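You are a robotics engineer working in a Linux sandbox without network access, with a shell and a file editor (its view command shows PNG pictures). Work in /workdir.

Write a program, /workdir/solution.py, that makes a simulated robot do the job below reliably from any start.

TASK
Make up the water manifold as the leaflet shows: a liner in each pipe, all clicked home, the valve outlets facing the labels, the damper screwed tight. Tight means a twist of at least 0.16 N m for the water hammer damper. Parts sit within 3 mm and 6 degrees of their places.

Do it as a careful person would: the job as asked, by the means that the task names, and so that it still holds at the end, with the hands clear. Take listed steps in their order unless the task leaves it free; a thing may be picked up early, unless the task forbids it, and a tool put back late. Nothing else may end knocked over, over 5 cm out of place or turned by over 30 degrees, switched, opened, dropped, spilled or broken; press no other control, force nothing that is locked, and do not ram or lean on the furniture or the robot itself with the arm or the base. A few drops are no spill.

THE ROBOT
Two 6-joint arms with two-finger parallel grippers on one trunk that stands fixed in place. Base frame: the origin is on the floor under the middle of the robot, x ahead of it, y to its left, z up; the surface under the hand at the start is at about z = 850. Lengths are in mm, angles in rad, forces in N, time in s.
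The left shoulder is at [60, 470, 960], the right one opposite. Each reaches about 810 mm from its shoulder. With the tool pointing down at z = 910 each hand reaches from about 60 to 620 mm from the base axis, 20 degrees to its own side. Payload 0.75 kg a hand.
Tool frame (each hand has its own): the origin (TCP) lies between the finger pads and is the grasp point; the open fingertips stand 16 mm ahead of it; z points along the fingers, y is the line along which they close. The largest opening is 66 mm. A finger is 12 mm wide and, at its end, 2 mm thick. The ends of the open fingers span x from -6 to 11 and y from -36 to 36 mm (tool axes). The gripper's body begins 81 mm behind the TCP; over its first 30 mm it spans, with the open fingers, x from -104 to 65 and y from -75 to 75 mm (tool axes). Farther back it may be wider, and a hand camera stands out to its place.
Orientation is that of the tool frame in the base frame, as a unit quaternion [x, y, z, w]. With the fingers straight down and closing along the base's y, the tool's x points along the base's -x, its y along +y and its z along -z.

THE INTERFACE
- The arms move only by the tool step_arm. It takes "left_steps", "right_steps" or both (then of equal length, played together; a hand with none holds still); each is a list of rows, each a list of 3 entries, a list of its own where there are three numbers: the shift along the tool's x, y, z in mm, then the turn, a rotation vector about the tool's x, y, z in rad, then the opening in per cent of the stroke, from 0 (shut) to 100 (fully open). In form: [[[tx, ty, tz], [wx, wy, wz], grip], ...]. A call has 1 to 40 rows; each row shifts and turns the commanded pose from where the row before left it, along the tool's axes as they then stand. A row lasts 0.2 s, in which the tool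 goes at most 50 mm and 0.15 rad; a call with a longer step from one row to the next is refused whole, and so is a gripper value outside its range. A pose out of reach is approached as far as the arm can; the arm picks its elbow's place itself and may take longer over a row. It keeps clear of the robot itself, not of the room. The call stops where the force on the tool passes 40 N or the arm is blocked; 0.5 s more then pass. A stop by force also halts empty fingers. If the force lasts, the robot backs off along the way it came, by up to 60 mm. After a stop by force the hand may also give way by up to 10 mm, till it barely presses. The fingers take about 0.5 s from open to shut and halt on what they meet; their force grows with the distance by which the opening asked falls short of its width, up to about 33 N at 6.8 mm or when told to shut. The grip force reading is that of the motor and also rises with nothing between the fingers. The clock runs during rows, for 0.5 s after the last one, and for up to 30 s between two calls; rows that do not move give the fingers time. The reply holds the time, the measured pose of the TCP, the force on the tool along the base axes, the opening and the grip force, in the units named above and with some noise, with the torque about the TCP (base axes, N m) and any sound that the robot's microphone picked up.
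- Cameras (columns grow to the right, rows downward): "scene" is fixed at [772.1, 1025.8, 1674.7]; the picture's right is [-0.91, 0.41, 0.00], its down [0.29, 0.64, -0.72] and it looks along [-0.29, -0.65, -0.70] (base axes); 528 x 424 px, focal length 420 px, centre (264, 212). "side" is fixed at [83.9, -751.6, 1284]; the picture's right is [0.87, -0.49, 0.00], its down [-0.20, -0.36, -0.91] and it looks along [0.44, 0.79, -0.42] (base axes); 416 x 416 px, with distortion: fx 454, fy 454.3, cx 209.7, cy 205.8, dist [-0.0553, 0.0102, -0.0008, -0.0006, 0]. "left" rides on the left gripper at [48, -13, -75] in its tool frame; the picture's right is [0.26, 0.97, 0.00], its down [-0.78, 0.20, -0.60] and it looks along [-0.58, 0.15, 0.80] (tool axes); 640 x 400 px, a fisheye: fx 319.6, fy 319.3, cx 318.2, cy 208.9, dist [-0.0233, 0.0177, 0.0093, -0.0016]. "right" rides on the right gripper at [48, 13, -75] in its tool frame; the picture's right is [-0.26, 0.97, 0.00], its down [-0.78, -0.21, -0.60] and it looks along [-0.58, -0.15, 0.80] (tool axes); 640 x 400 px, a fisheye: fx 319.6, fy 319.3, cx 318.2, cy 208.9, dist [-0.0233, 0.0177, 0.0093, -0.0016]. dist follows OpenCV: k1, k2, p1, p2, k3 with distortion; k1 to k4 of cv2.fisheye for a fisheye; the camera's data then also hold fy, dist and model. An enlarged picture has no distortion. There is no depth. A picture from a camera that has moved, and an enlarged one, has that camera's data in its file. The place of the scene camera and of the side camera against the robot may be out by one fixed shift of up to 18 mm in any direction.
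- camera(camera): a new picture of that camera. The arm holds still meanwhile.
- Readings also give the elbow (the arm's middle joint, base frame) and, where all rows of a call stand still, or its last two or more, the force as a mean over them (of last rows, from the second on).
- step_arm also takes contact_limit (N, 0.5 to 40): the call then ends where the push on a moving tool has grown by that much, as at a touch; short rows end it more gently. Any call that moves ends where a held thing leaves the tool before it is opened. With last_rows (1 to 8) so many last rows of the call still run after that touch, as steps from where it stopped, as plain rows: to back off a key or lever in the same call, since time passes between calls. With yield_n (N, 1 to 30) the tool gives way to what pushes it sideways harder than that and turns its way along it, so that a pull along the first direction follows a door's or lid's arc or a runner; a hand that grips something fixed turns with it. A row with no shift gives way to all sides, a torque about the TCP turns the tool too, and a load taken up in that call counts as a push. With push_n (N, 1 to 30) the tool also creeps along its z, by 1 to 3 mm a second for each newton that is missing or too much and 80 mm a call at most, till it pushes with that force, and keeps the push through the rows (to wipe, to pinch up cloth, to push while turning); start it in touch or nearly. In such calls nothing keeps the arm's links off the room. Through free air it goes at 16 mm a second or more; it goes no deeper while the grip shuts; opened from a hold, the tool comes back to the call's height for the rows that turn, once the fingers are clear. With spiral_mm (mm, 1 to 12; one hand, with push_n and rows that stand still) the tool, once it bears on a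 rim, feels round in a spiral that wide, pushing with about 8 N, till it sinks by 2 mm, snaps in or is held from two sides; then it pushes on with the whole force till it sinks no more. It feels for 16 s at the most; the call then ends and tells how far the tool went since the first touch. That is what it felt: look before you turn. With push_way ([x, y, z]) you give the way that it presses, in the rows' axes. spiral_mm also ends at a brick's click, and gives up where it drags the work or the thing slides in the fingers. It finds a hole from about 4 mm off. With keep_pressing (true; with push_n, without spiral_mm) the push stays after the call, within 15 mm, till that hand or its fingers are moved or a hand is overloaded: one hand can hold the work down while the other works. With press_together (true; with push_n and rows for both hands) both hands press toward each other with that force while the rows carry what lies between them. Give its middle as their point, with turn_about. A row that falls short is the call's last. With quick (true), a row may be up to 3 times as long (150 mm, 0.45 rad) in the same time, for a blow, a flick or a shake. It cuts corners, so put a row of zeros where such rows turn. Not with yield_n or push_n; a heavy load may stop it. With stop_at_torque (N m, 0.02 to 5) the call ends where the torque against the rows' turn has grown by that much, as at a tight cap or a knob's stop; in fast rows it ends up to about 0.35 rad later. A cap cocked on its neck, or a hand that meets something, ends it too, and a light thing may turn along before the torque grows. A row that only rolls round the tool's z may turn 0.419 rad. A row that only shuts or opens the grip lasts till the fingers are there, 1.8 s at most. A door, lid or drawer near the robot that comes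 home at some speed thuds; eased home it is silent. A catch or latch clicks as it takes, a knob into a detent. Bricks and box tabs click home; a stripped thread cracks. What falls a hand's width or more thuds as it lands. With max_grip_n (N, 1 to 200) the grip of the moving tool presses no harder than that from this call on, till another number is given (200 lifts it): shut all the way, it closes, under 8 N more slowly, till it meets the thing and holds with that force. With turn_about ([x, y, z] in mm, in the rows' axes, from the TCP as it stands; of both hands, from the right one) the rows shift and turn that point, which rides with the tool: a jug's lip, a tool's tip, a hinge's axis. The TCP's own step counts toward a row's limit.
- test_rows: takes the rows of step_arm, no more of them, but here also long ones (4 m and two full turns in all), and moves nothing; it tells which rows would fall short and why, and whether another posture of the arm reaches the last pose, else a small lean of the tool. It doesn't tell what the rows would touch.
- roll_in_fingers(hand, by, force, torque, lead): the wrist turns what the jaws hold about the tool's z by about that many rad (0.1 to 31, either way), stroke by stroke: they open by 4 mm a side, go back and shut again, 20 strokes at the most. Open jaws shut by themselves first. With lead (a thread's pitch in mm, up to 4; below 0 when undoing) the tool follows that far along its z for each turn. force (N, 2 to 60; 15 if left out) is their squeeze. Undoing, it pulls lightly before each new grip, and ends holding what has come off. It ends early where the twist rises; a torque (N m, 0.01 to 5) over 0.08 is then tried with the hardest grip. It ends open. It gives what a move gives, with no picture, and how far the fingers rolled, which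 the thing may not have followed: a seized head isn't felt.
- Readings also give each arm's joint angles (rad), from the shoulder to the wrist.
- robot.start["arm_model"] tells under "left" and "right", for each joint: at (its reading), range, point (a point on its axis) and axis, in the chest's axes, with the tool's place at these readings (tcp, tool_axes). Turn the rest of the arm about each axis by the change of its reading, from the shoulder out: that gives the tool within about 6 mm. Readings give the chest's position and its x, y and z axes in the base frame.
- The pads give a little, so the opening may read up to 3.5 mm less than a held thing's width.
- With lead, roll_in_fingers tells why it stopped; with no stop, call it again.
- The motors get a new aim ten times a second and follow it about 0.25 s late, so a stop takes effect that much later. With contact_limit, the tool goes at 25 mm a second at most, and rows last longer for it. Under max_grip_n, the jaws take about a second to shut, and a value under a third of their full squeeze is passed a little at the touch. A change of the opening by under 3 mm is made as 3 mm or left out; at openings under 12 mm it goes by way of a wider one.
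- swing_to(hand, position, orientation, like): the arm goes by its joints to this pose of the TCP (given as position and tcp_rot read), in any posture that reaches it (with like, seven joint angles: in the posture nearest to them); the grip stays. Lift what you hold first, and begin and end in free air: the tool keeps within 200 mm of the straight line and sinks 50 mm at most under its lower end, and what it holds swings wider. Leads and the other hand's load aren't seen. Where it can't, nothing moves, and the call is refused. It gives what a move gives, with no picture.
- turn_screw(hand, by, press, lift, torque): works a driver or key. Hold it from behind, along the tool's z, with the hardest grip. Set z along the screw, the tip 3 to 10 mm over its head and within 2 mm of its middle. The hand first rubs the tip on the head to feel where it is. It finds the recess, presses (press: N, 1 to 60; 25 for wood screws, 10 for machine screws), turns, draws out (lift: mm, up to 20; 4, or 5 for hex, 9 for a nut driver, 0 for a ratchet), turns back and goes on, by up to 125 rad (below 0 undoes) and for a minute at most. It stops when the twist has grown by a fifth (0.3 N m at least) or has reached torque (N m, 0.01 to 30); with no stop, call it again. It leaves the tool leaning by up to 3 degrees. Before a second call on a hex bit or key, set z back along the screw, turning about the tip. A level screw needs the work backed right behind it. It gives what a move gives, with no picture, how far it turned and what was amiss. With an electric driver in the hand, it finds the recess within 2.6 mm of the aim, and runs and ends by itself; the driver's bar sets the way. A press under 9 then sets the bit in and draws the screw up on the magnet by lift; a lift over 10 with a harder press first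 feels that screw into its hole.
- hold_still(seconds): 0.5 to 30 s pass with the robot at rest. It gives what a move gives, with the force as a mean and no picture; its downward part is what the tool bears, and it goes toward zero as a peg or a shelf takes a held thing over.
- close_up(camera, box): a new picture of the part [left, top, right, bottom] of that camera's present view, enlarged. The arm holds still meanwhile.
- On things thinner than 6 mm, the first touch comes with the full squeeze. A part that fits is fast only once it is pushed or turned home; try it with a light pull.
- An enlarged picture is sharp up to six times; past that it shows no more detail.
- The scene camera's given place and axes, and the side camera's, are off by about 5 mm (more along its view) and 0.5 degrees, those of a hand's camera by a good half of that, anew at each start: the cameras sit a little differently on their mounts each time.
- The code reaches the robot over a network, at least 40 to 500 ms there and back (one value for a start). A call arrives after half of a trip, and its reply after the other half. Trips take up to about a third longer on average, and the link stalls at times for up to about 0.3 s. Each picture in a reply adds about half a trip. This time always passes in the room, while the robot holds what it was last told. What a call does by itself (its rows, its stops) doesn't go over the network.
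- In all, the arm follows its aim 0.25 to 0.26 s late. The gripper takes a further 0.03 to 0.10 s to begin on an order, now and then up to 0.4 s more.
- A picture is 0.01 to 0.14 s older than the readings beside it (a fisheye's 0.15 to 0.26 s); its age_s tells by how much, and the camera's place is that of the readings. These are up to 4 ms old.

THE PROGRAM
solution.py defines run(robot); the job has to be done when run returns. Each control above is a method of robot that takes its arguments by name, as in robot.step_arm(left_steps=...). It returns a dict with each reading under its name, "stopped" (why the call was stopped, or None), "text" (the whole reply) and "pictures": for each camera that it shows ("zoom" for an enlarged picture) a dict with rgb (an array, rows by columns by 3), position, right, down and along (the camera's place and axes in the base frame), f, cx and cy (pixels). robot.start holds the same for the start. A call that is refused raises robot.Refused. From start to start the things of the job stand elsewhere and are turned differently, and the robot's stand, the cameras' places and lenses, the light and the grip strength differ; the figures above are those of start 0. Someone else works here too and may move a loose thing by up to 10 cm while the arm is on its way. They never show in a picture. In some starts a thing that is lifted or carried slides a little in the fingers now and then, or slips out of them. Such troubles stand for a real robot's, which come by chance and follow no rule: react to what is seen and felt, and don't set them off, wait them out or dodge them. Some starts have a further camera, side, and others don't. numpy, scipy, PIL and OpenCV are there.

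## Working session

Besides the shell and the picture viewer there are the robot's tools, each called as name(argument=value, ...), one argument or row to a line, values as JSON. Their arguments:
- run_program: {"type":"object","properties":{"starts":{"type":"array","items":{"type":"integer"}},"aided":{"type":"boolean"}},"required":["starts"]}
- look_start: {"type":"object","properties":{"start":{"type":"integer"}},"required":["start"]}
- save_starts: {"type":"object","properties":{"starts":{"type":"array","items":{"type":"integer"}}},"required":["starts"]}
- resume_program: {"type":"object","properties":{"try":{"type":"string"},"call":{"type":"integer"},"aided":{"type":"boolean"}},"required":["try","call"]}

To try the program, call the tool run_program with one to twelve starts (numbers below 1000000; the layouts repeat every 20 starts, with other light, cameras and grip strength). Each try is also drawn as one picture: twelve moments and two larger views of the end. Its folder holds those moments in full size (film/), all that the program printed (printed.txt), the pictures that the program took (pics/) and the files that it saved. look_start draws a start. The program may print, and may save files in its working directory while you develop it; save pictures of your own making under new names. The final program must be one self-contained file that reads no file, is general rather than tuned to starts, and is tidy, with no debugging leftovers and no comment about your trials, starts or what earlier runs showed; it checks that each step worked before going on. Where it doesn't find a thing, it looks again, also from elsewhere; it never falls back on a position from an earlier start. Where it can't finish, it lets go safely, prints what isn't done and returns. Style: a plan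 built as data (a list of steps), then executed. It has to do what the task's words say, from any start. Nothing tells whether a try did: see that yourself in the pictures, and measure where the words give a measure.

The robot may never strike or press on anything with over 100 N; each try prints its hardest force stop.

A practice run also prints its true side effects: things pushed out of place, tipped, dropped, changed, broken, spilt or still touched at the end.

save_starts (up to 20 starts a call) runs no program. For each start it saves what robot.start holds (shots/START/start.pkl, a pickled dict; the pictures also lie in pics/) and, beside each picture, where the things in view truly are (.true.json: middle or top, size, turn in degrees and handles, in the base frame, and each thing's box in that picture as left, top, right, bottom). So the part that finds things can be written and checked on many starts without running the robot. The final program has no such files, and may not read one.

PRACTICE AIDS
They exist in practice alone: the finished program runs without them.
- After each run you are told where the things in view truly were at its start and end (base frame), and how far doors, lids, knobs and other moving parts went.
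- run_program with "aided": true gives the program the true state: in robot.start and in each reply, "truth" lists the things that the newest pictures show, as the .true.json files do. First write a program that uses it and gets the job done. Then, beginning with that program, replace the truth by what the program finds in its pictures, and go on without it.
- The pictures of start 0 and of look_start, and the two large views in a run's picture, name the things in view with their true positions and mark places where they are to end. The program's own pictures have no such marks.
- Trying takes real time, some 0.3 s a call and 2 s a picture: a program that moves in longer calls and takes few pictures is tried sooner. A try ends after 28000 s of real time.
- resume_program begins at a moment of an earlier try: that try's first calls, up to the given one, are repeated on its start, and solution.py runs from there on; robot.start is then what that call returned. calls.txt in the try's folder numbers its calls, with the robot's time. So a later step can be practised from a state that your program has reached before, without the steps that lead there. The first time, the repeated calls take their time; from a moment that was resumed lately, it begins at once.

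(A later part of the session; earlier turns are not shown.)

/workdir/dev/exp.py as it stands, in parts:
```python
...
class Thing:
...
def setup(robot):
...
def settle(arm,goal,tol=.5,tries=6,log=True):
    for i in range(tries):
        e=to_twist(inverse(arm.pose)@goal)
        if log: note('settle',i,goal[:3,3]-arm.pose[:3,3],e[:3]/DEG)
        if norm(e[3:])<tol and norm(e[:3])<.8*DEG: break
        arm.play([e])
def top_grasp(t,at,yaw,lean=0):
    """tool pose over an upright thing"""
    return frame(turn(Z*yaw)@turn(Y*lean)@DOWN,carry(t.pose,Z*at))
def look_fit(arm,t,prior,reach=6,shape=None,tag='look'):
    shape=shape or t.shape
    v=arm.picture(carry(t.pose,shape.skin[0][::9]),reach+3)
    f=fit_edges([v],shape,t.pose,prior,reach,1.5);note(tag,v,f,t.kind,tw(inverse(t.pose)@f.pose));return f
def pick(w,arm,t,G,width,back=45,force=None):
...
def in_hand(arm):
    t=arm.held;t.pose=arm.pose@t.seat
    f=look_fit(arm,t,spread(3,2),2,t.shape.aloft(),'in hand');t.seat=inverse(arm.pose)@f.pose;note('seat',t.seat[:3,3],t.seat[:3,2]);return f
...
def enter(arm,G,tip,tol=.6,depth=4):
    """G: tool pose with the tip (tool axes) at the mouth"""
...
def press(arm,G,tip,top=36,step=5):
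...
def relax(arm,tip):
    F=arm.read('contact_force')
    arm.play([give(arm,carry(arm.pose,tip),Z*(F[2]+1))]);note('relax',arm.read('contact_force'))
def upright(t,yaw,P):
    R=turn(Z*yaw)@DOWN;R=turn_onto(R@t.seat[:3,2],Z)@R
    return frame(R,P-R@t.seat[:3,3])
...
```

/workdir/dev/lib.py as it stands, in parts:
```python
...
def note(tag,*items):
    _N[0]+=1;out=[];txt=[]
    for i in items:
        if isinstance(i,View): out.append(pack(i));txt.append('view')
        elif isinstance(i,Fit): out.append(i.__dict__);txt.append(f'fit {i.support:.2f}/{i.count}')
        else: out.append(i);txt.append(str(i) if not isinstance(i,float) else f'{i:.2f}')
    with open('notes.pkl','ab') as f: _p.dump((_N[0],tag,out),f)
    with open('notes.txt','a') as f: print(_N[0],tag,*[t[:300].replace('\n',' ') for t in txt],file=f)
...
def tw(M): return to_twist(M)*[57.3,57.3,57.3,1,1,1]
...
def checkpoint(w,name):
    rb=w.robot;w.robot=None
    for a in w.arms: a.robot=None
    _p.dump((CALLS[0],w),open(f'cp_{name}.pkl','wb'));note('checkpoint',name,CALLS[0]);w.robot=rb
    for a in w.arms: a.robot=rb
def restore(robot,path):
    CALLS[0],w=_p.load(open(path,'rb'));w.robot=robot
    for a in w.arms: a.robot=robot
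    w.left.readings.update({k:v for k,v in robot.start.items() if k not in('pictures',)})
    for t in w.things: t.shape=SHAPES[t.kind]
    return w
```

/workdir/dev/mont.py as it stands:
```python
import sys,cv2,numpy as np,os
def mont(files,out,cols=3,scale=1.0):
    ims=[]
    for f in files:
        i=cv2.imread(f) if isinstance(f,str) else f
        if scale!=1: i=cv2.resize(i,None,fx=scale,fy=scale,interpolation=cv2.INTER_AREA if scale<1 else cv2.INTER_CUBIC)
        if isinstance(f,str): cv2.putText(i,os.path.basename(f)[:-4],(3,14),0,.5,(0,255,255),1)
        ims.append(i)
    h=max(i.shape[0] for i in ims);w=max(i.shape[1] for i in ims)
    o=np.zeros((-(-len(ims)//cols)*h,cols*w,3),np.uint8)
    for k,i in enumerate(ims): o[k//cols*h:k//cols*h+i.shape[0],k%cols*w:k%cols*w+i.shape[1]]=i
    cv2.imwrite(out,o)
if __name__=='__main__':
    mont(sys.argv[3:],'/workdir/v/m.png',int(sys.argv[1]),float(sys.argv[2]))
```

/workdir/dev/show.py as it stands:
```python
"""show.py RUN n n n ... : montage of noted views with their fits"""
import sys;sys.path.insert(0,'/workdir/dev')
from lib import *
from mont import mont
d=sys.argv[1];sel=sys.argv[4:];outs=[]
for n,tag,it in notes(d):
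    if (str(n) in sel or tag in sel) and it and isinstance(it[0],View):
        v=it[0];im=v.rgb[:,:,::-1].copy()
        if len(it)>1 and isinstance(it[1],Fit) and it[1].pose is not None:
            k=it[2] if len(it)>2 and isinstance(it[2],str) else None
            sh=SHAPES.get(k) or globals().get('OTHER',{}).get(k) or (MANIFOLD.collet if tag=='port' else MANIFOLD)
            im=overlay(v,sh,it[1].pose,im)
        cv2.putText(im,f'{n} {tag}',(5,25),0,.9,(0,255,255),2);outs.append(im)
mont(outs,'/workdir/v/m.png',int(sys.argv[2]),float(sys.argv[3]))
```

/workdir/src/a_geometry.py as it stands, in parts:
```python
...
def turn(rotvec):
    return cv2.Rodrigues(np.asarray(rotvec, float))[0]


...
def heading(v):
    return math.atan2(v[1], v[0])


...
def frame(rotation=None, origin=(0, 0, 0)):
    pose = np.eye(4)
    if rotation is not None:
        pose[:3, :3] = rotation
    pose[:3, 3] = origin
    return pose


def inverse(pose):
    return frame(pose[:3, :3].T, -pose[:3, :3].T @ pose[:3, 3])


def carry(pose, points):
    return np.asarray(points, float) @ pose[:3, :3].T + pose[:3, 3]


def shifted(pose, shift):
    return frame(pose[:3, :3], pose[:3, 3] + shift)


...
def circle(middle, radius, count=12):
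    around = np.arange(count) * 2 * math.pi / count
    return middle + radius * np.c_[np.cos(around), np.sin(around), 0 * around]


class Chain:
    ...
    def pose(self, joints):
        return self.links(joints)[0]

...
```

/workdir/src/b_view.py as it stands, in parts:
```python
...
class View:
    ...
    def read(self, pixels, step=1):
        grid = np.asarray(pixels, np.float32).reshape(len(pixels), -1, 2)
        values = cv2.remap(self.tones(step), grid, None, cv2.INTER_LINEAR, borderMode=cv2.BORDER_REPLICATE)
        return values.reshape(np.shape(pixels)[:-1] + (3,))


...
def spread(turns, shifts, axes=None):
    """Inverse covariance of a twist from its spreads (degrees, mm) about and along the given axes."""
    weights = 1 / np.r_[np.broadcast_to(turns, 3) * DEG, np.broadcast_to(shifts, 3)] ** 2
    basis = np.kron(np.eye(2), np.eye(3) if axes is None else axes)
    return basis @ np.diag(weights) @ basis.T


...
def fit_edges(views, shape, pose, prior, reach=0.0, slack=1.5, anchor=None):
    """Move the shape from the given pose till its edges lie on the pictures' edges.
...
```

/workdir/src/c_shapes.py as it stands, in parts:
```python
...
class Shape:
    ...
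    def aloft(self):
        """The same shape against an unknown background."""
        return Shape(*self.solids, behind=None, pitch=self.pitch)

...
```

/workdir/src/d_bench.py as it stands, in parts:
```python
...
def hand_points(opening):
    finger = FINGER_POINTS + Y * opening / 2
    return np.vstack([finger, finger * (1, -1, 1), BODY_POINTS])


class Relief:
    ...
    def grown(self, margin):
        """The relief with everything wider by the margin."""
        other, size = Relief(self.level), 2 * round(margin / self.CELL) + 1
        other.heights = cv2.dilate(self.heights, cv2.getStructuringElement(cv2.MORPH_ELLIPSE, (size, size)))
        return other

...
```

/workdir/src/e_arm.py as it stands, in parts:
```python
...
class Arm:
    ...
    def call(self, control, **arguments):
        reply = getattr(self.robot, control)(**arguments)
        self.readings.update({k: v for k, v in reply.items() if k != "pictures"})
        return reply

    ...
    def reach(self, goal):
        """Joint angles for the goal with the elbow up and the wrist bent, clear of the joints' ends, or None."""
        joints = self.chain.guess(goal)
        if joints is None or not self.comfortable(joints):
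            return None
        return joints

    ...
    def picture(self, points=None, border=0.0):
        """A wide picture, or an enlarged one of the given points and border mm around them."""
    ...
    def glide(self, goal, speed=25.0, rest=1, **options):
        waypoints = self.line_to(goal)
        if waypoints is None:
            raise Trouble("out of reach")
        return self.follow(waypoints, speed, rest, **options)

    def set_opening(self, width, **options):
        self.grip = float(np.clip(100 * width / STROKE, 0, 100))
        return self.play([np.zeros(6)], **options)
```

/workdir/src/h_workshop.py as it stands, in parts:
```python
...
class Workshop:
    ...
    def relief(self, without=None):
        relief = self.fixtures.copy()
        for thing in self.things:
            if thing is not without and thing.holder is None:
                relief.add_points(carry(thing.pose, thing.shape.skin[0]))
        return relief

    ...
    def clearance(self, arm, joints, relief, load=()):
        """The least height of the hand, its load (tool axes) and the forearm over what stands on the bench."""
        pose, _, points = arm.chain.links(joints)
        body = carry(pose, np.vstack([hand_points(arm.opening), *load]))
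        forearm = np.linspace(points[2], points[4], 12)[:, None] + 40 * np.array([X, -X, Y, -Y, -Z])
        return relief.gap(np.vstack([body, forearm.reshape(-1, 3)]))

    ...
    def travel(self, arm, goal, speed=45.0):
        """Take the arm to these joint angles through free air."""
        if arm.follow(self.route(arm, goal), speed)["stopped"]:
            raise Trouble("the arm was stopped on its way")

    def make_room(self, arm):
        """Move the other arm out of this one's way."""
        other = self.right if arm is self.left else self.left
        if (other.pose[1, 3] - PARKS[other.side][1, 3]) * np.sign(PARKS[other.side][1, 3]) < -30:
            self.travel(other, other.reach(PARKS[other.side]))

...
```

View /workdir/v/m.png

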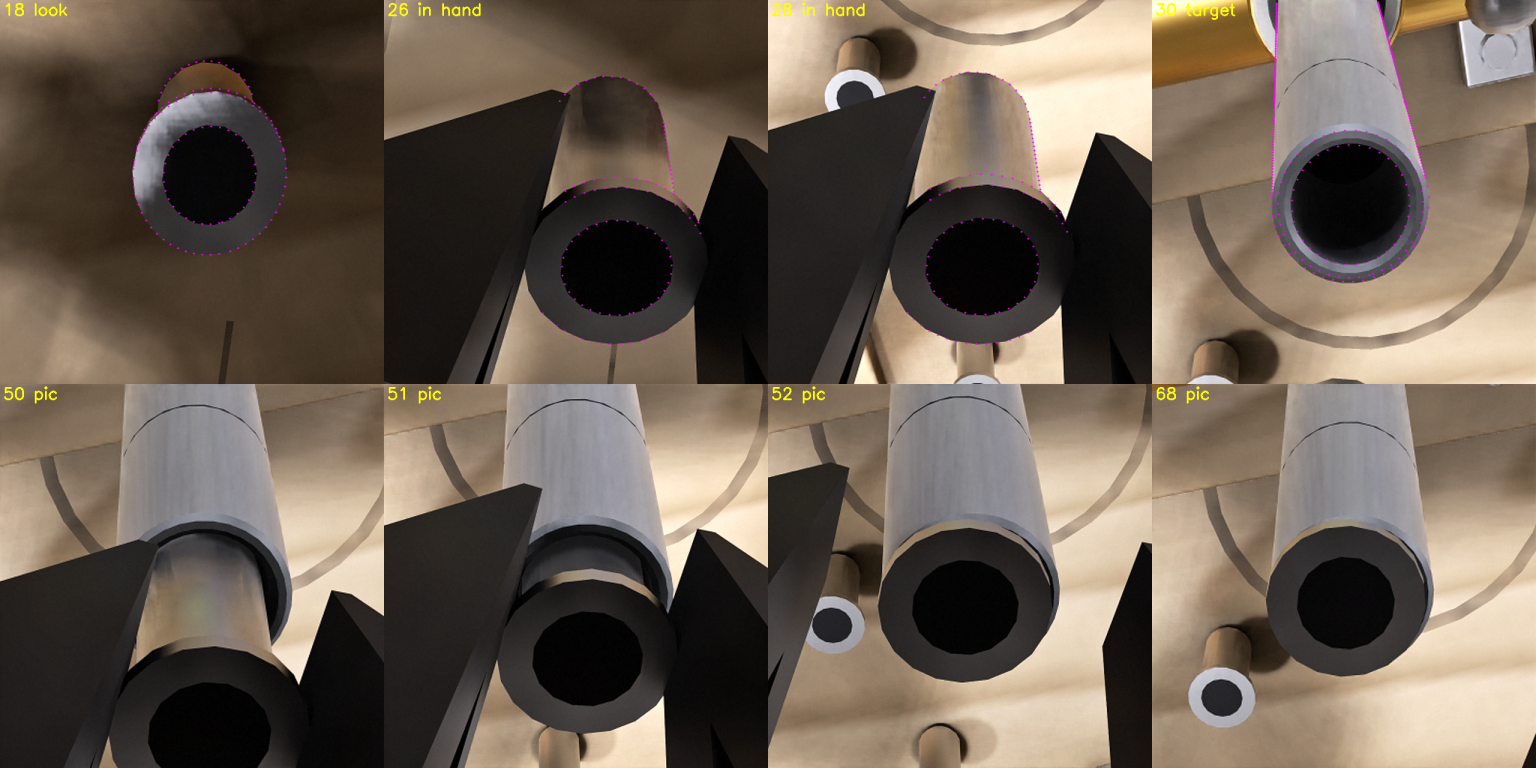

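```bash
cd /workdir; cat >> dev/exp.py <<'E'
from scipy.spatial import cKDTree
def side_grasp(t,at):
    """vertical tool over a lying thing, camera toward its top"""
    ax=t.pose[:3,2];P=carry(t.pose,Z*at);P[2]=max(P[2],850.5+18.5)
    return frame(turn(Z*(heading(ax)+math.pi))@DOWN,P)
def hand_over(w,t,at,width,spins):
    g,k=w.right,w.left;best=None;relief=w.relief().grown(15)
    giver=inverse(t.seat)
    for spin in spins:
        taker=frame(turn(Z*spin)@DOWN,Z*at)
        gap=cKDTree(carry(giver,hand_points(g.opening+14))).query(carry(taker,hand_points(width+14)))[0].min()
        for x,y,z,yaw,tilt in itertools.product((270,320),(-50,0,50),(1000,1050),range(50,131,20),(35,45,55,65)):
            R=turn(Z*yaw*DEG)@turn(-Y*tilt*DEG)@turn(Z*math.pi)@DOWN
            H=frame(R@t.seat[:3,:3],(x,y,z))
            qs=[g.reach(H@giver),k.reach(H@taker),k.reach(H@frame(None,Z*60)@taker),g.reach(H@giver@frame(None,-Z*50))]
            if any(q is None for q in qs) or min(w.clearance(a,q,relief) for a,q in zip((g,k,k,g),qs))<20: continue
            cost=sum(abs(q[4]-1.2)+.3*abs(q[3])+.1*abs(q[5])+max(0,.9-q[2]) for q in qs)
            if best is None or cost<best[0]: best=(cost,H,taker,qs,gap,(x,y,z,yaw,tilt,spin))
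    cost,H,taker,qs,gap,par=best;note('meet',cost,gap,par,qs[0],qs[1])
    w.travel(g,qs[0]);in_hand(g);t.pose=g.pose@t.seat
    k.grip=100*(width+16)/66
    far=t.pose@frame(None,Z*60)@taker
    w.travel(k,k.reach(far))
    f=look_fit(k,t,spread(2,4),6,t.shape.aloft(),'taker');t.pose=f.pose
    G=t.pose@taker
    k.glide(t.pose@frame(None,Z*25)@taker);settle(k,t.pose@frame(None,Z*25)@taker,1.2,3);k.glide(G,12);settle(k,G,1.2,3)
    note('pic',k.picture());k.call('camera',camera='side')
    k.set_opening(0);note('both',k.opening,k.read('contact_force'),g.read('contact_force'))
    t.seat=inverse(k.pose)@t.pose;t.holder=k;k.held=t;g.held=None
    g.set_opening(g.opening+16);g.glide(g.pose@frame(None,-Z*55));w.make_room(k)
    in_hand(k)
def fit_on(w,a,t,base,z,yaw,depth,exact=False):
    P=carry(base.pose,Z*z)
    def goal(P):
        if exact: return frame(turn(Z*(heading(w.manifold[:3,0])+math.pi)),P)@inverse(t.seat)
        return upright(t,yaw,P)
    G=goal(P);w.travel(a,a.reach(shifted(G,Z*25-G[:3,0]*20)));in_hand(a)
    v=a.picture(circle(P,20));v.screens=[(t.shape,a.pose@t.seat)]
    f=fit_edges([v],base.shape,base.pose,spread(.3,(3,3,.7)),4,1.5);note('target',v,f,base.kind,tw(inverse(base.pose)@f.pose))
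    P=carry(f.pose,Z*z);G=goal(P);tip=t.seat[:3,3]
    ok=enter(a,G,tip,.7);note('pic',a.picture(circle(P,26)))
    if ok:
        a.glide(shifted(G,-Z*(depth-2)),10);ok=press(a,G,tip,33)
    t.pose=a.pose@t.seat;relax(a,tip);a.set_opening(a.opening+16);a.held=t.holder=None;a.glide(shifted(a.pose,Z*45))
    look_fit(a,t,spread(2,3),4,t.shape.aloft())
    return ok
E
cat > solution.py <<'E'
import sys; sys.path.insert(0,'/workdir/dev')
from exp import *
def run(robot):
    w=restore(robot,'/workdir/runs/015_start0/cp_lined.pkl');a=w.left;r=w.right;pipe=w.things[0]
    t=w.things[10]
    pick(w,r,t,side_grasp(t,11),26);r.glide(shifted(r.pose,Z*50),15);in_hand(r)
    checkpoint(w,'picked')
    hand_over(w,t,42,25,(0,math.pi))
    checkpoint(w,'handed')
    fit_on(w,a,t,pipe,129.7,0,22,True);valve=t
    checkpoint(w,'valve')
    t=w.things[7]
    pick(w,a,t,top_grasp(t,24,-30*DEG),33);a.glide(shifted(a.pose,Z*50),15);in_hand(a)
    fit_on(w,a,t,valve,61.3,-30*DEG,8)
    checkpoint(w,'wheel')
E
```

```text
(no output)
```

resume_program(
  try="015_start0",
  call=103,
  aided=true,
)

```text
start 0: the program ran to its end; ended at 205 s after 88 calls; force stops 0; side effects: none; picture: runs/016_start0/film.png
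truly, at the start (base frame, mm): brass manifold middle [319.0, 145.0, 887.0], turned -95.0 degrees; pipe liner middle [410.0, 156.0, 863.0], turned 29.0 degrees; pipe liner middle [405.0, 259.0, 863.0], turned -145.0 degrees; pipe liner middle [503.0, 159.0, 863.0], turned -51.0 degrees; pipe liner middle [464.0, 165.0, 863.0], turned 20.0 degrees; short pipe middle [352.0, 403.0, 898.0], turned -90.0 degrees; appliance valve middle [409.0, -61.0, 862.0], turned 99.0 degrees; blue handwheel middle [414.0, 95.0, 861.0], turned 179.0 degrees; long pipe middle [396.0, 403.0, 920.0], turned -90.0 degrees; appliance valve middle [282.0, -184.0, 862.0], turned 71.0 degrees; green handwheel middle [320.0, -373.0, 861.0], turned -109.0 degrees; short pipe middle [308.0, 403.0, 898.0], turned -90.0 degrees; appliance valve middle [376.0, -290.0, 862.0], turned 98.0 degrees; yellow handwheel middle [304.0, -86.0, 861.0], turned 0.0 degrees; pipe stub middle [418.0, 309.0, 857.0], turned 179.0 degrees; stop end middle [387.0, -374.0, 862.0], turned 106.0 degrees
truly, at the end (base frame, mm): brass manifold middle [319.0, 145.0, 887.0], turned -95.0 degrees; pipe liner middle [410.0, 156.0, 863.0], turned 29.0 degrees; pipe liner middle [503.0, 159.0, 863.0], turned -51.0 degrees; pipe liner middle [464.0, 165.0, 863.0], turned 20.0 degrees; short pipe middle [352.0, 403.0, 898.0], turned -90.0 degrees; appliance valve middle [409.0, -61.0, 862.0], turned 99.0 degrees; blue handwheel middle [332.0, 204.0, 1074.0], turned 180.0 degrees; long pipe middle [332.0, 204.0, 967.0], turned -67.0 degrees; appliance valve middle [282.0, -184.0, 862.0], turned 71.0 degrees; green handwheel middle [320.0, -373.0, 861.0], turned -109.0 degrees; short pipe middle [308.0, 403.0, 898.0],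 turned -90.0 degrees; appliance valve middle [324.0, 205.0, 1041.0], turned -95.0 degrees; yellow handwheel middle [304.0, -86.0, 861.0], turned 0.0 degrees; pipe stub middle [418.0, 309.0, 857.0], turned 179.0 degrees; stop end middle [387.0, -374.0, 862.0], turned 106.0 degrees; water hammer damper middle [376.0, -193.0, 866.0], turned -134.0 degrees
```

```bash
cd /workdir; d=$(ls -d runs/* | tail -1); echo $d; cut -c1-160 $d/notes.txt | grep -v -E "^[0-9]+ (settle|enter)"; grep -vE " $" $d/moves.txt | cut -c1-300; python3 dev/show.py $d 5 .55 pic look 'in hand' target taker
```

```text
runs/016_start0
1 look view fit 0.87/204 valve [ 0.2   0.64 -4.42  0.25 -2.91 -0.29]
7 gripped valve 22.40 32.50 [-69.32  69.06 -68.94 -10.31   1.14   6.17]
8 in hand view fit 0.89/180 valve [ 0.11  1.23 -1.23  1.95  0.98  2.45]
9 seat [-7.84 -0.79  5.18] [ 1.   -0.02  0.  ]
10 checkpoint picked 115
11 meet 1.56 11.94 (320, -50, 1000, 110, 65, 3.141592653589793) [0.66 0.28 1.76 1.29 1.12 1.23] [1.09 0.43 1.11 0.04 1.17 1.41]
12 in hand view fit 0.85/180 valve [ 0.37 -0.51  0.85 -0.96 -0.18  0.47]
13 seat [-7.36  0.17  5.35] [ 1.   -0.01  0.01]
14 taker view fit 0.84/239 valve [1.08 0.04 0.25 1.63 0.75 0.25]
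21 pic view
22 both 23.60 [-3.5, 8.0, -0.9] [-0.9, -1.4, 0.0]
23 in hand view fit 0.84/187 valve [ 0.2  -0.68  0.16  0.6  -1.15  0.52]
24 seat [ 1.1  -0.11 39.46] [-0.02  0.01 -1.  ]
25 checkpoint handed 134
26 in hand view fit 0.84/189 valve [-0.08 -0.22  0.16  0.35 -0.52  0.02]
27 seat [ 1.46  0.42 39.44] [-0.02  0.   -1.  ]
28 target view fit 0.42/372 long pipe [ 0.55  0.36 -0.   -1.25  0.38 -0.09]
37 pic view
38 press [  0.08   0.81 -15.3 ] [2.3, -1.2, 12.1] [-0.38  0.73  0.1 ] [] False
39 press [ -0.35   1.22 -16.07] [-0.1, 1.7, 13.5] [-0.27  0.5  -0.01] [] False
40 press [ -0.39   1.11 -17.06] [-1.8, 3.8, 16.6] [-0.17  0.02 -0.01] [] False
41 press [ -0.09   0.99 -17.66] [1.1, 1.3, 21.1] [-0.06  0.02 -0.01] [] False
42 press [ -0.27   0.92 -21.81] [0.8, 1.9, 21.0] [ 0.37 -0.69 -0.03] ['heard: snap'] False
43 relax [-1.2, 4.2, -4.3]
44 look view fit 0.86/237 valve [-0.1   0.11 -0.09 -0.03 -0.04 -0.18]
45 checkpoint valve 156
46 look view fit 0.59/93 blue wheel [ 0.02 -0.03 -0.   -4.05  1.47 -1.13]
52 gripped blue wheel 32.40 33.40 [ 47.09 173.51   0.32  -0.16  -0.01  21.3 ]
53 in hand view fit 0.70/86 blue wheel [-1.01 -0.78 -0.01  0.67 -0.6   0.88]
54 seat [-1.04 -0.19 20.41] [ 0.03  0.01 -1.  ]
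55 in hand view fit 0.75/84 blue wheel [-0.01 -0.07 -0.01 -0.38  0.71 -0.57]
56 seat [-0.37  0.23 21.01] [ 0.03  0.01 -1.  ]
57 target view fit 0.84/161 valve [-0.15  0.31 -0.11  0.53  0.11  0.79]
67 pic view
68 press [ 0.03  0.13 -6.24] [-0.3, 1.7, 2.0] [-0.22  0.24 -0.09] [] False
69 press [  0.02   0.11 -10.47] [0.9, -0.5, 2.5] [ 0.03 -0.53  0.26] [] False
70 press [ -0.06   0.24 -10.86] [0.5, -0.5, 8.3] [ 0.04 -0.53  0.26] [] False
71 press [  0.23  -0.17 -11.08] [3.9, -1.9, 17.0] [ 0.04 -0.53  0.25] [] False
72 press [  0.28  -0.06 -11.29] [4.4, -3.2, 22.8] [ 0.07 -0.42  0.25] [] False
73 press [  0.37   0.2  -12.49] [5.6, -2.1, 27.0] [ 0.13 -0.2   0.24] ['heard: snap'] False
74 relax [0.6, 0.7, -5.4]
75 look view fit 0.70/92 blue wheel [ 0.7  -0.79  0.    0.05  0.01  0.03]
76 checkpoint wheel 191
152 left step_arm {} 1 t 165.2 [ 327.14  204.5  1050.77] F [0.8, 1.9, 21.0] op 23.6 33.1  heard: snap
187 left step_arm {} 1 t 200.9 [ 326.24  204.43 1081.92] F [5.6, -2.1, 27.0] op 32.4 32.5  heard: snap
```

View /workdir/v/m.png

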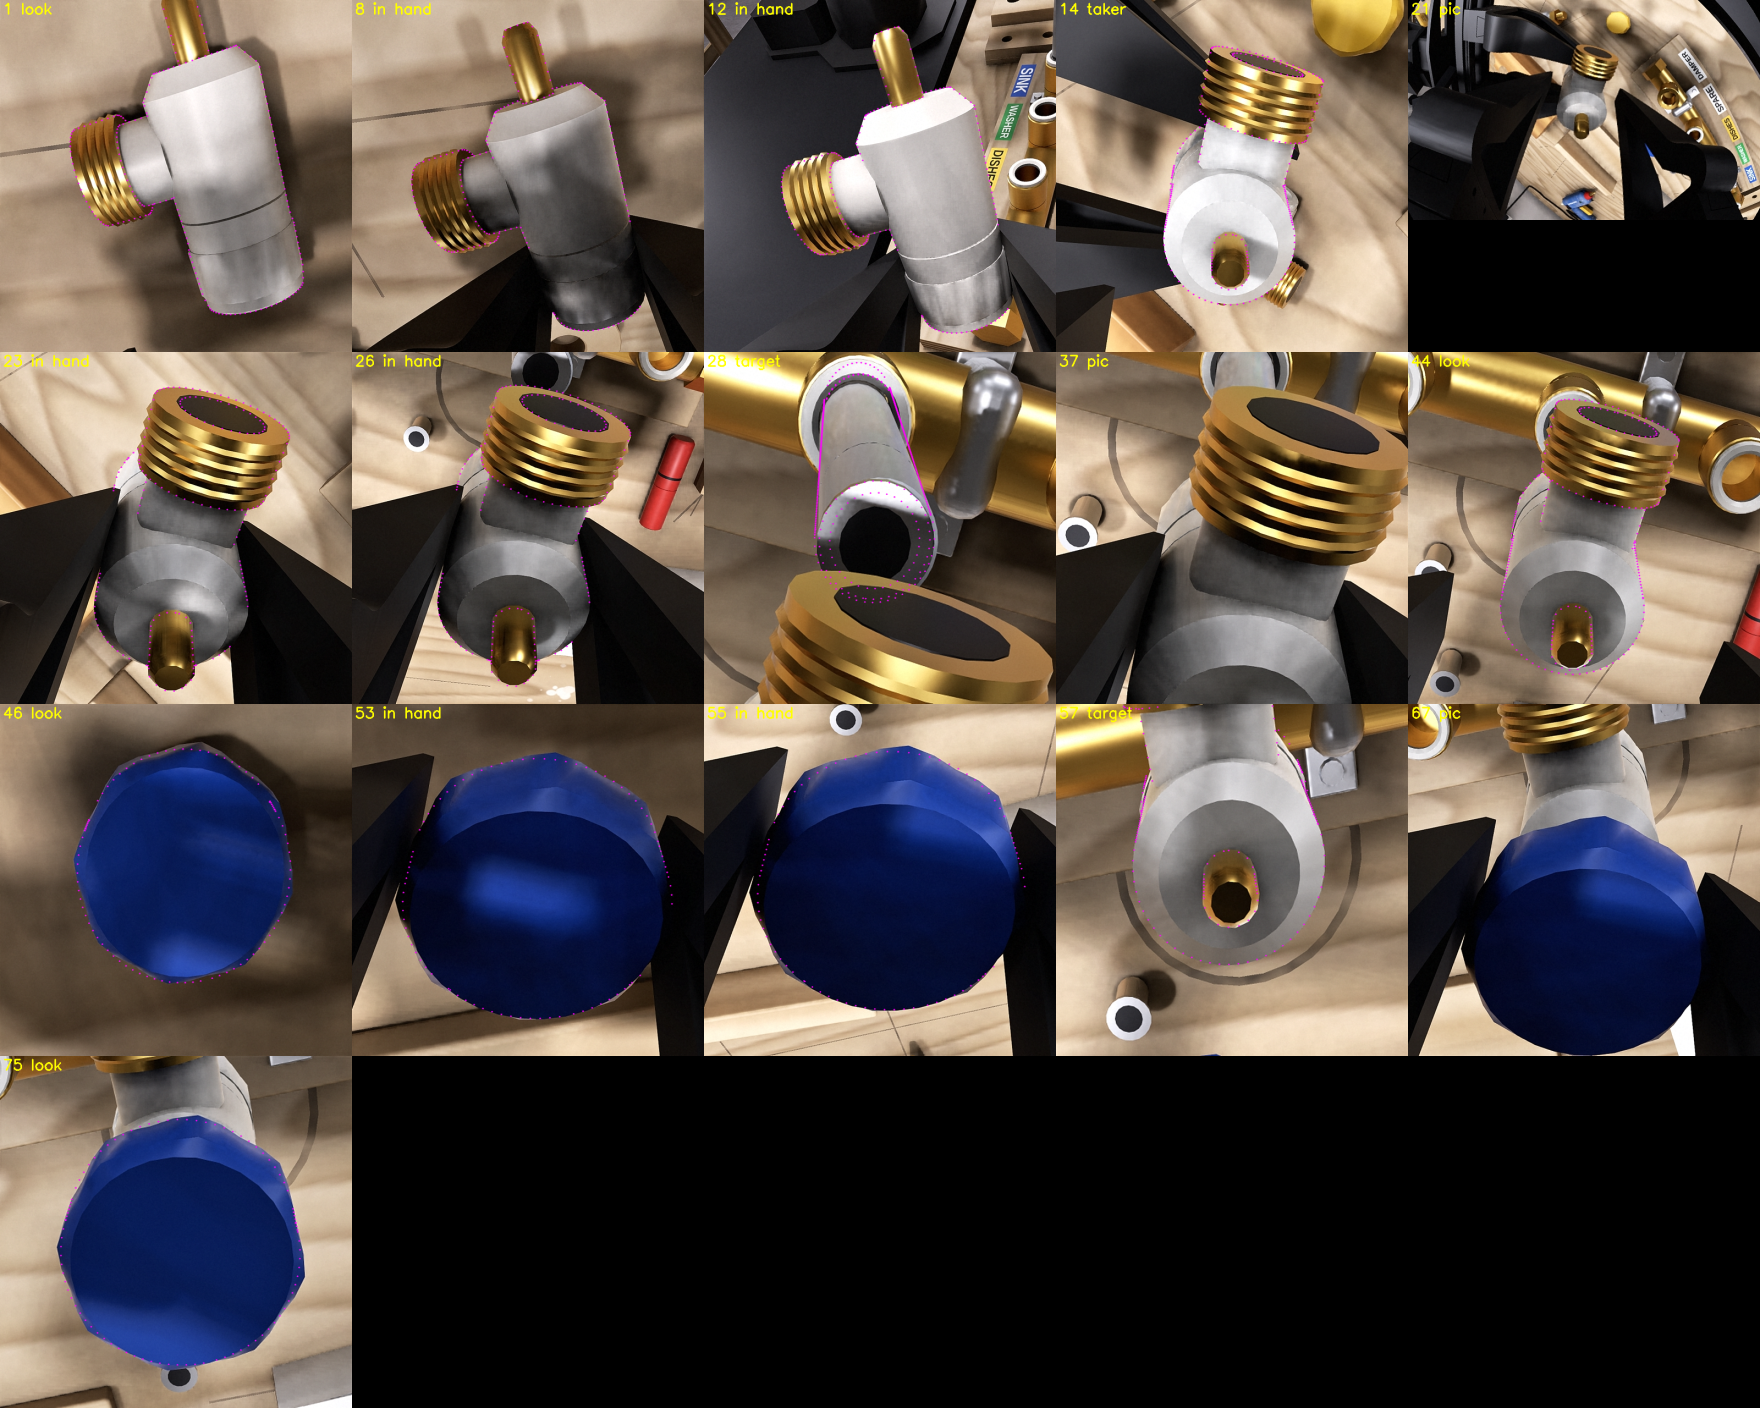

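```bash
cd /workdir; cat > solution.py <<'E'
import sys; sys.path.insert(0,'/workdir/dev')
from exp import *
def run(robot):
    w=setup(robot);a=w.left;r=w.right
    t=w.things[13];t.pose=shifted(t.pose,vec(-3,-3,0))
    pick(w,r,t,side_grasp(t,36),31);r.glide(shifted(r.pose,Z*50),15);in_hand(r)
    ax=t.seat[:3,:3].T@Y
    hand_over(w,t,70,31,(heading(ax),heading(ax)+math.pi))
    P=carry(w.manifold,(0,-120,74));G=upright(t,-30*DEG,P)
    w.travel(a,a.reach(shifted(G,Z*25-G[:3,0]*25)));in_hand(a)
    v=a.picture(carry(w.manifold,[(x,y,z) for x,z in((-55,18),(15,75)) for y in(-140,-40)]));v.screens=[(t.shape,a.pose@t.seat)]
    f=fit_edges([v],MANIFOLD,w.manifold,spread(.2,(2,2,1)),4,1.5);note('man',v,f,tw(inverse(w.manifold)@f.pose))
    P=carry(f.pose,(0,-120,74));note('pic',a.picture(circle(P,20)))
    w.G=G=upright(t,-30*DEG,P);tip=t.seat[:3,3];checkpoint(w,'hover')
    enter(a,G,tip,.6,14);checkpoint(w,'in');note('pic',a.picture(circle(P,30)))
    for i in range(5):
        rr=a.call('roll_in_fingers',hand='left',by=6.3,force=25,torque=.2,lead=1.5);note('roll',carry(a.pose,tip)-P,a.read('contact_force'),a.read('torque'))
        f=look_fit(a,Thing('damper',frame(None,P-Z*6)),spread(1,(2,2,6)),4,t.shape.aloft())
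E
```

```text
(no output)
```

run_program(
  starts=[0],
  aided=true,
)

```text
start 0: the program ran to its end; ended at 171 s after 52 calls; force stops 0; side effects: none; picture: runs/017_start0/film.png
truly, at the start (base frame, mm): brass manifold middle [319.0, 145.0, 887.0], turned -95.0 degrees; pipe liner middle [410.0, 156.0, 863.0], turned 29.0 degrees; pipe liner middle [405.0, 259.0, 863.0], turned -145.0 degrees; pipe liner middle [503.0, 159.0, 863.0], turned -51.0 degrees; pipe liner middle [464.0, 165.0, 863.0], turned 20.0 degrees; short pipe middle [352.0, 403.0, 898.0], turned -90.0 degrees; appliance valve middle [409.0, -61.0, 862.0], turned 99.0 degrees; blue handwheel middle [414.0, 95.0, 861.0], turned 179.0 degrees; long pipe middle [396.0, 403.0, 920.0], turned -90.0 degrees; appliance valve middle [282.0, -184.0, 862.0], turned 71.0 degrees; green handwheel middle [320.0, -373.0, 861.0], turned -109.0 degrees; short pipe middle [308.0, 403.0, 898.0], turned -90.0 degrees; appliance valve middle [376.0, -290.0, 862.0], turned 98.0 degrees; yellow handwheel middle [304.0, -86.0, 861.0], turned 0.0 degrees; pipe stub middle [418.0, 309.0, 857.0], turned 179.0 degrees; stop end middle [387.0, -374.0, 862.0], turned 106.0 degrees
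truly, at the end (base frame, mm): brass manifold middle [319.0, 144.0, 887.0], turned -95.0 degrees; pipe liner middle [410.0, 156.0, 863.0], turned 29.0 degrees; pipe liner middle [405.0, 259.0, 863.0], turned -145.0 degrees; pipe liner middle [503.0, 159.0, 863.0], turned -51.0 degrees; pipe liner middle [464.0, 165.0, 863.0], turned 20.0 degrees; short pipe middle [352.0, 403.0, 898.0], turned -90.0 degrees; appliance valve middle [409.0, -61.0, 862.0], turned 99.0 degrees; blue handwheel middle [414.0, 95.0, 861.0], turned 179.0 degrees; long pipe middle [396.0, 403.0, 920.0], turned -90.0 degrees; appliance valve middle [282.0, -184.0, 862.0], turned 71.0 degrees; green handwheel middle [320.0, -373.0, 861.0], turned -109.0 degrees; short pipe middle [308.0, 403.0, 898.0], turned -90.0 degrees; appliance valve middle [376.0, -290.0, 862.0], turned 98.0 degrees; yellow handwheel middle [304.0, -86.0, 861.0], turned 0.0 degrees; pipe stub middle [418.0, 309.0, 857.0], turned 179.0 degrees; stop end middle [387.0, -374.0, 862.0], turned 106.0 degrees
```

```bash
cd /workdir; d=$(ls -d runs/* | tail -1); echo $d; cut -c1-160 $d/notes.txt | grep -v -E "^[0-9]+ (settle)"; grep -vE " $" $d/moves.txt | cut -c1-500; python3 dev/show.py $d 5 .55 pic look 'in hand' man taker
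```

```text
runs/017_start0
1 look view fit 0.59/202 damper [-0.   -1.66 -2.78 -2.72  0.61  4.94]
7 gripped damper 30.40 32.60 [-127.11   -0.37 -127.07  -35.59    0.28    2.13]
8 in hand view fit 0.59/192 damper [-0.48  1.09 -0.39  1.49  0.29  0.47]
9 seat [-35.11  -0.     3.62] [ 1.   -0.    0.02]
10 meet 1.55 17.31 (320, -50, 1050, 110, 55, -1.5644907334675484) [0.74 0.22 1.5  0.97 1.17 1.67] [1.07 0.23 1.25 0.1  1.05 1.39]
11 in hand view fit 0.64/191 damper [ 0.23 -0.46 -0.23  1.71 -0.61  0.22]
12 seat [-34.92   0.62   5.32] [1.   0.   0.01]
13 taker view fit 0.65/156 damper [-4.15  1.54 -0.06 -0.65 -3.82 -4.32]
20 pic view
21 both 30.40 [0.2, 0.9, 3.6] [1.1, 1.1, -4.3]
22 in hand view fit 0.51/155 damper [-0.25 -2.29  1.14  1.36  2.62  2.71]
23 seat [ 1.52  2.11 66.69] [ 0.01 -0.04 -1.  ]
24 in hand view fit 0.66/158 damper [ 1.02  0.55  1.11 -0.25  2.19  4.57]
25 seat [ 3.75  1.65 62.15] [-0.01 -0.03 -1.  ]
26 man view fit 0.95/187 [ 0.16 -0.29  0.01 -1.6  -0.21 -0.62]
27 pic view
28 checkpoint hover 34
29 enter [ 4.56 -0.83  2.36] [7.4, -12.2, 4.7] [ 0.33 -0.4   0.11]
30 enter [ 0.45  1.57 -2.08] [8.4, -14.5, 1.8] [ 0.63 -0.59 -0.05]
31 enter [ 0.47  1.16 -2.25] [7.6, -11.6, 4.1] [ 0.27 -0.14  0.02]
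32 enter [-1.65  1.11 -2.75] [5.4, -7.5, 3.9] [ 0.38 -0.17 -0.23]
33 enter [-1.44  1.14 -2.76] [5.7, -8.6, 6.3] [ 0.41 -0.05 -0.24]
34 enter [-1.34  1.   -2.79] [4.8, -7.5, 7.8] [ 0.33  0.09 -0.14]
35 enter [-1.29  0.8  -2.9 ] [3.1, -6.0, 10.0] [ 0.25  0.23 -0.27]
36 checkpoint in 41
37 pic view
38 roll [ -1.33 -10.73   1.17] [0.6, -2.1, 2.6] [0.2, 0.17, 0.01]
39 look view fit 0.79/175 damper [ 0.93  0.9   0.26  0.91 -0.89  5.91]
40 roll [ 4.71 -3.9  44.02] [0.6, -1.5, -0.1] [-0.11, -0.09, 0.04]
41 look view fit 0.80/166 damper [-0.68  1.17 -0.32  0.44  0.71  5.16]
42 roll [ 4.62 -3.78 44.31] [3.8, -5.1, 1.4] [0.03, 0.06, -0.01]
43 look view fit 0.83/138 damper [-0.7   1.16 -0.17  0.4   0.67  5.05]
44 roll [ 4.49 -3.82 44.51] [4.5, -5.8, 2.4] [0.06, 0.07, -0.03]
45 look view fit 0.83/138 damper [-0.7   1.14 -0.21  0.37  0.66  5.  ]
46 roll [ 4.41 -3.78 44.8 ] [2.9, -5.1, 1.0] [0.03, 0.06, -0.02]
47 look view fit 0.83/138 damper [-0.7   1.14 -0.25  0.5   0.58  5.11]
43 left roll_in_fingers {'hand': 'left', 'by': 6.3, 'force': 25, 'torque': 0.2, 'lead': 1.5} 0 t 122.1 [309.25  20.78 986.75] F [0.6, -2.1, 2.6] op 66.0 0.1  fingers rolled: 3.84 | strokes: 5
45 left roll_in_fingers {'hand': 'left', 'by': 6.3, 'force': 25, 'torque': 0.2, 'lead': 1.5} 0 t 161.2 [ 312.46   24.48 1029.68] F [0.6, -1.5, -0.1] op 66.0 0.1 STOP the force on the tool changed by as much as was asked; the commanded pose is now the measured one stopped: the force on the tool changed by as much as was asked; the commanded pose is now the measured one | fingers rolled: 0.017 | strokes: 1
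47 left roll_in_fingers {'hand': 'left', 'by': 6.3, 'force': 25, 'torque': 0.2, 'lead': 1.5} 0 t 165.2 [ 312.37   24.59 1029.97] F [3.8, -5.1, 1.4] op 0.0 23.5 STOP the jaws are shut, and hold nothing fingers rolled: 0.0 | strokes: 0 | stopped: the jaws are shut, and hold nothing
49 left roll_in_fingers {'hand': 'left', 'by': 6.3, 'force': 25, 'torque': 0.2, 'lead': 1.5} 0 t 167.7 [ 312.25   24.55 1030.17] F [4.5, -5.8, 2.4] op 0.0 23.3 STOP the jaws are shut, and hold nothing fingers rolled: 0.0 | strokes: 0 | stopped: the jaws are shut, and hold nothing
51 left roll_in_fingers {'hand': 'left', 'by': 6.3, 'force': 25, 'torque': 0.2, 'lead': 1.5} 0 t 170.3 [ 312.16   24.59 1030.46] F [2.9, -5.1, 1.0] op 0.0 24.0 STOP the jaws are shut, and hold nothing fingers rolled: 0.0 | strokes: 0 | stopped: the jaws are shut, and hold nothing
```

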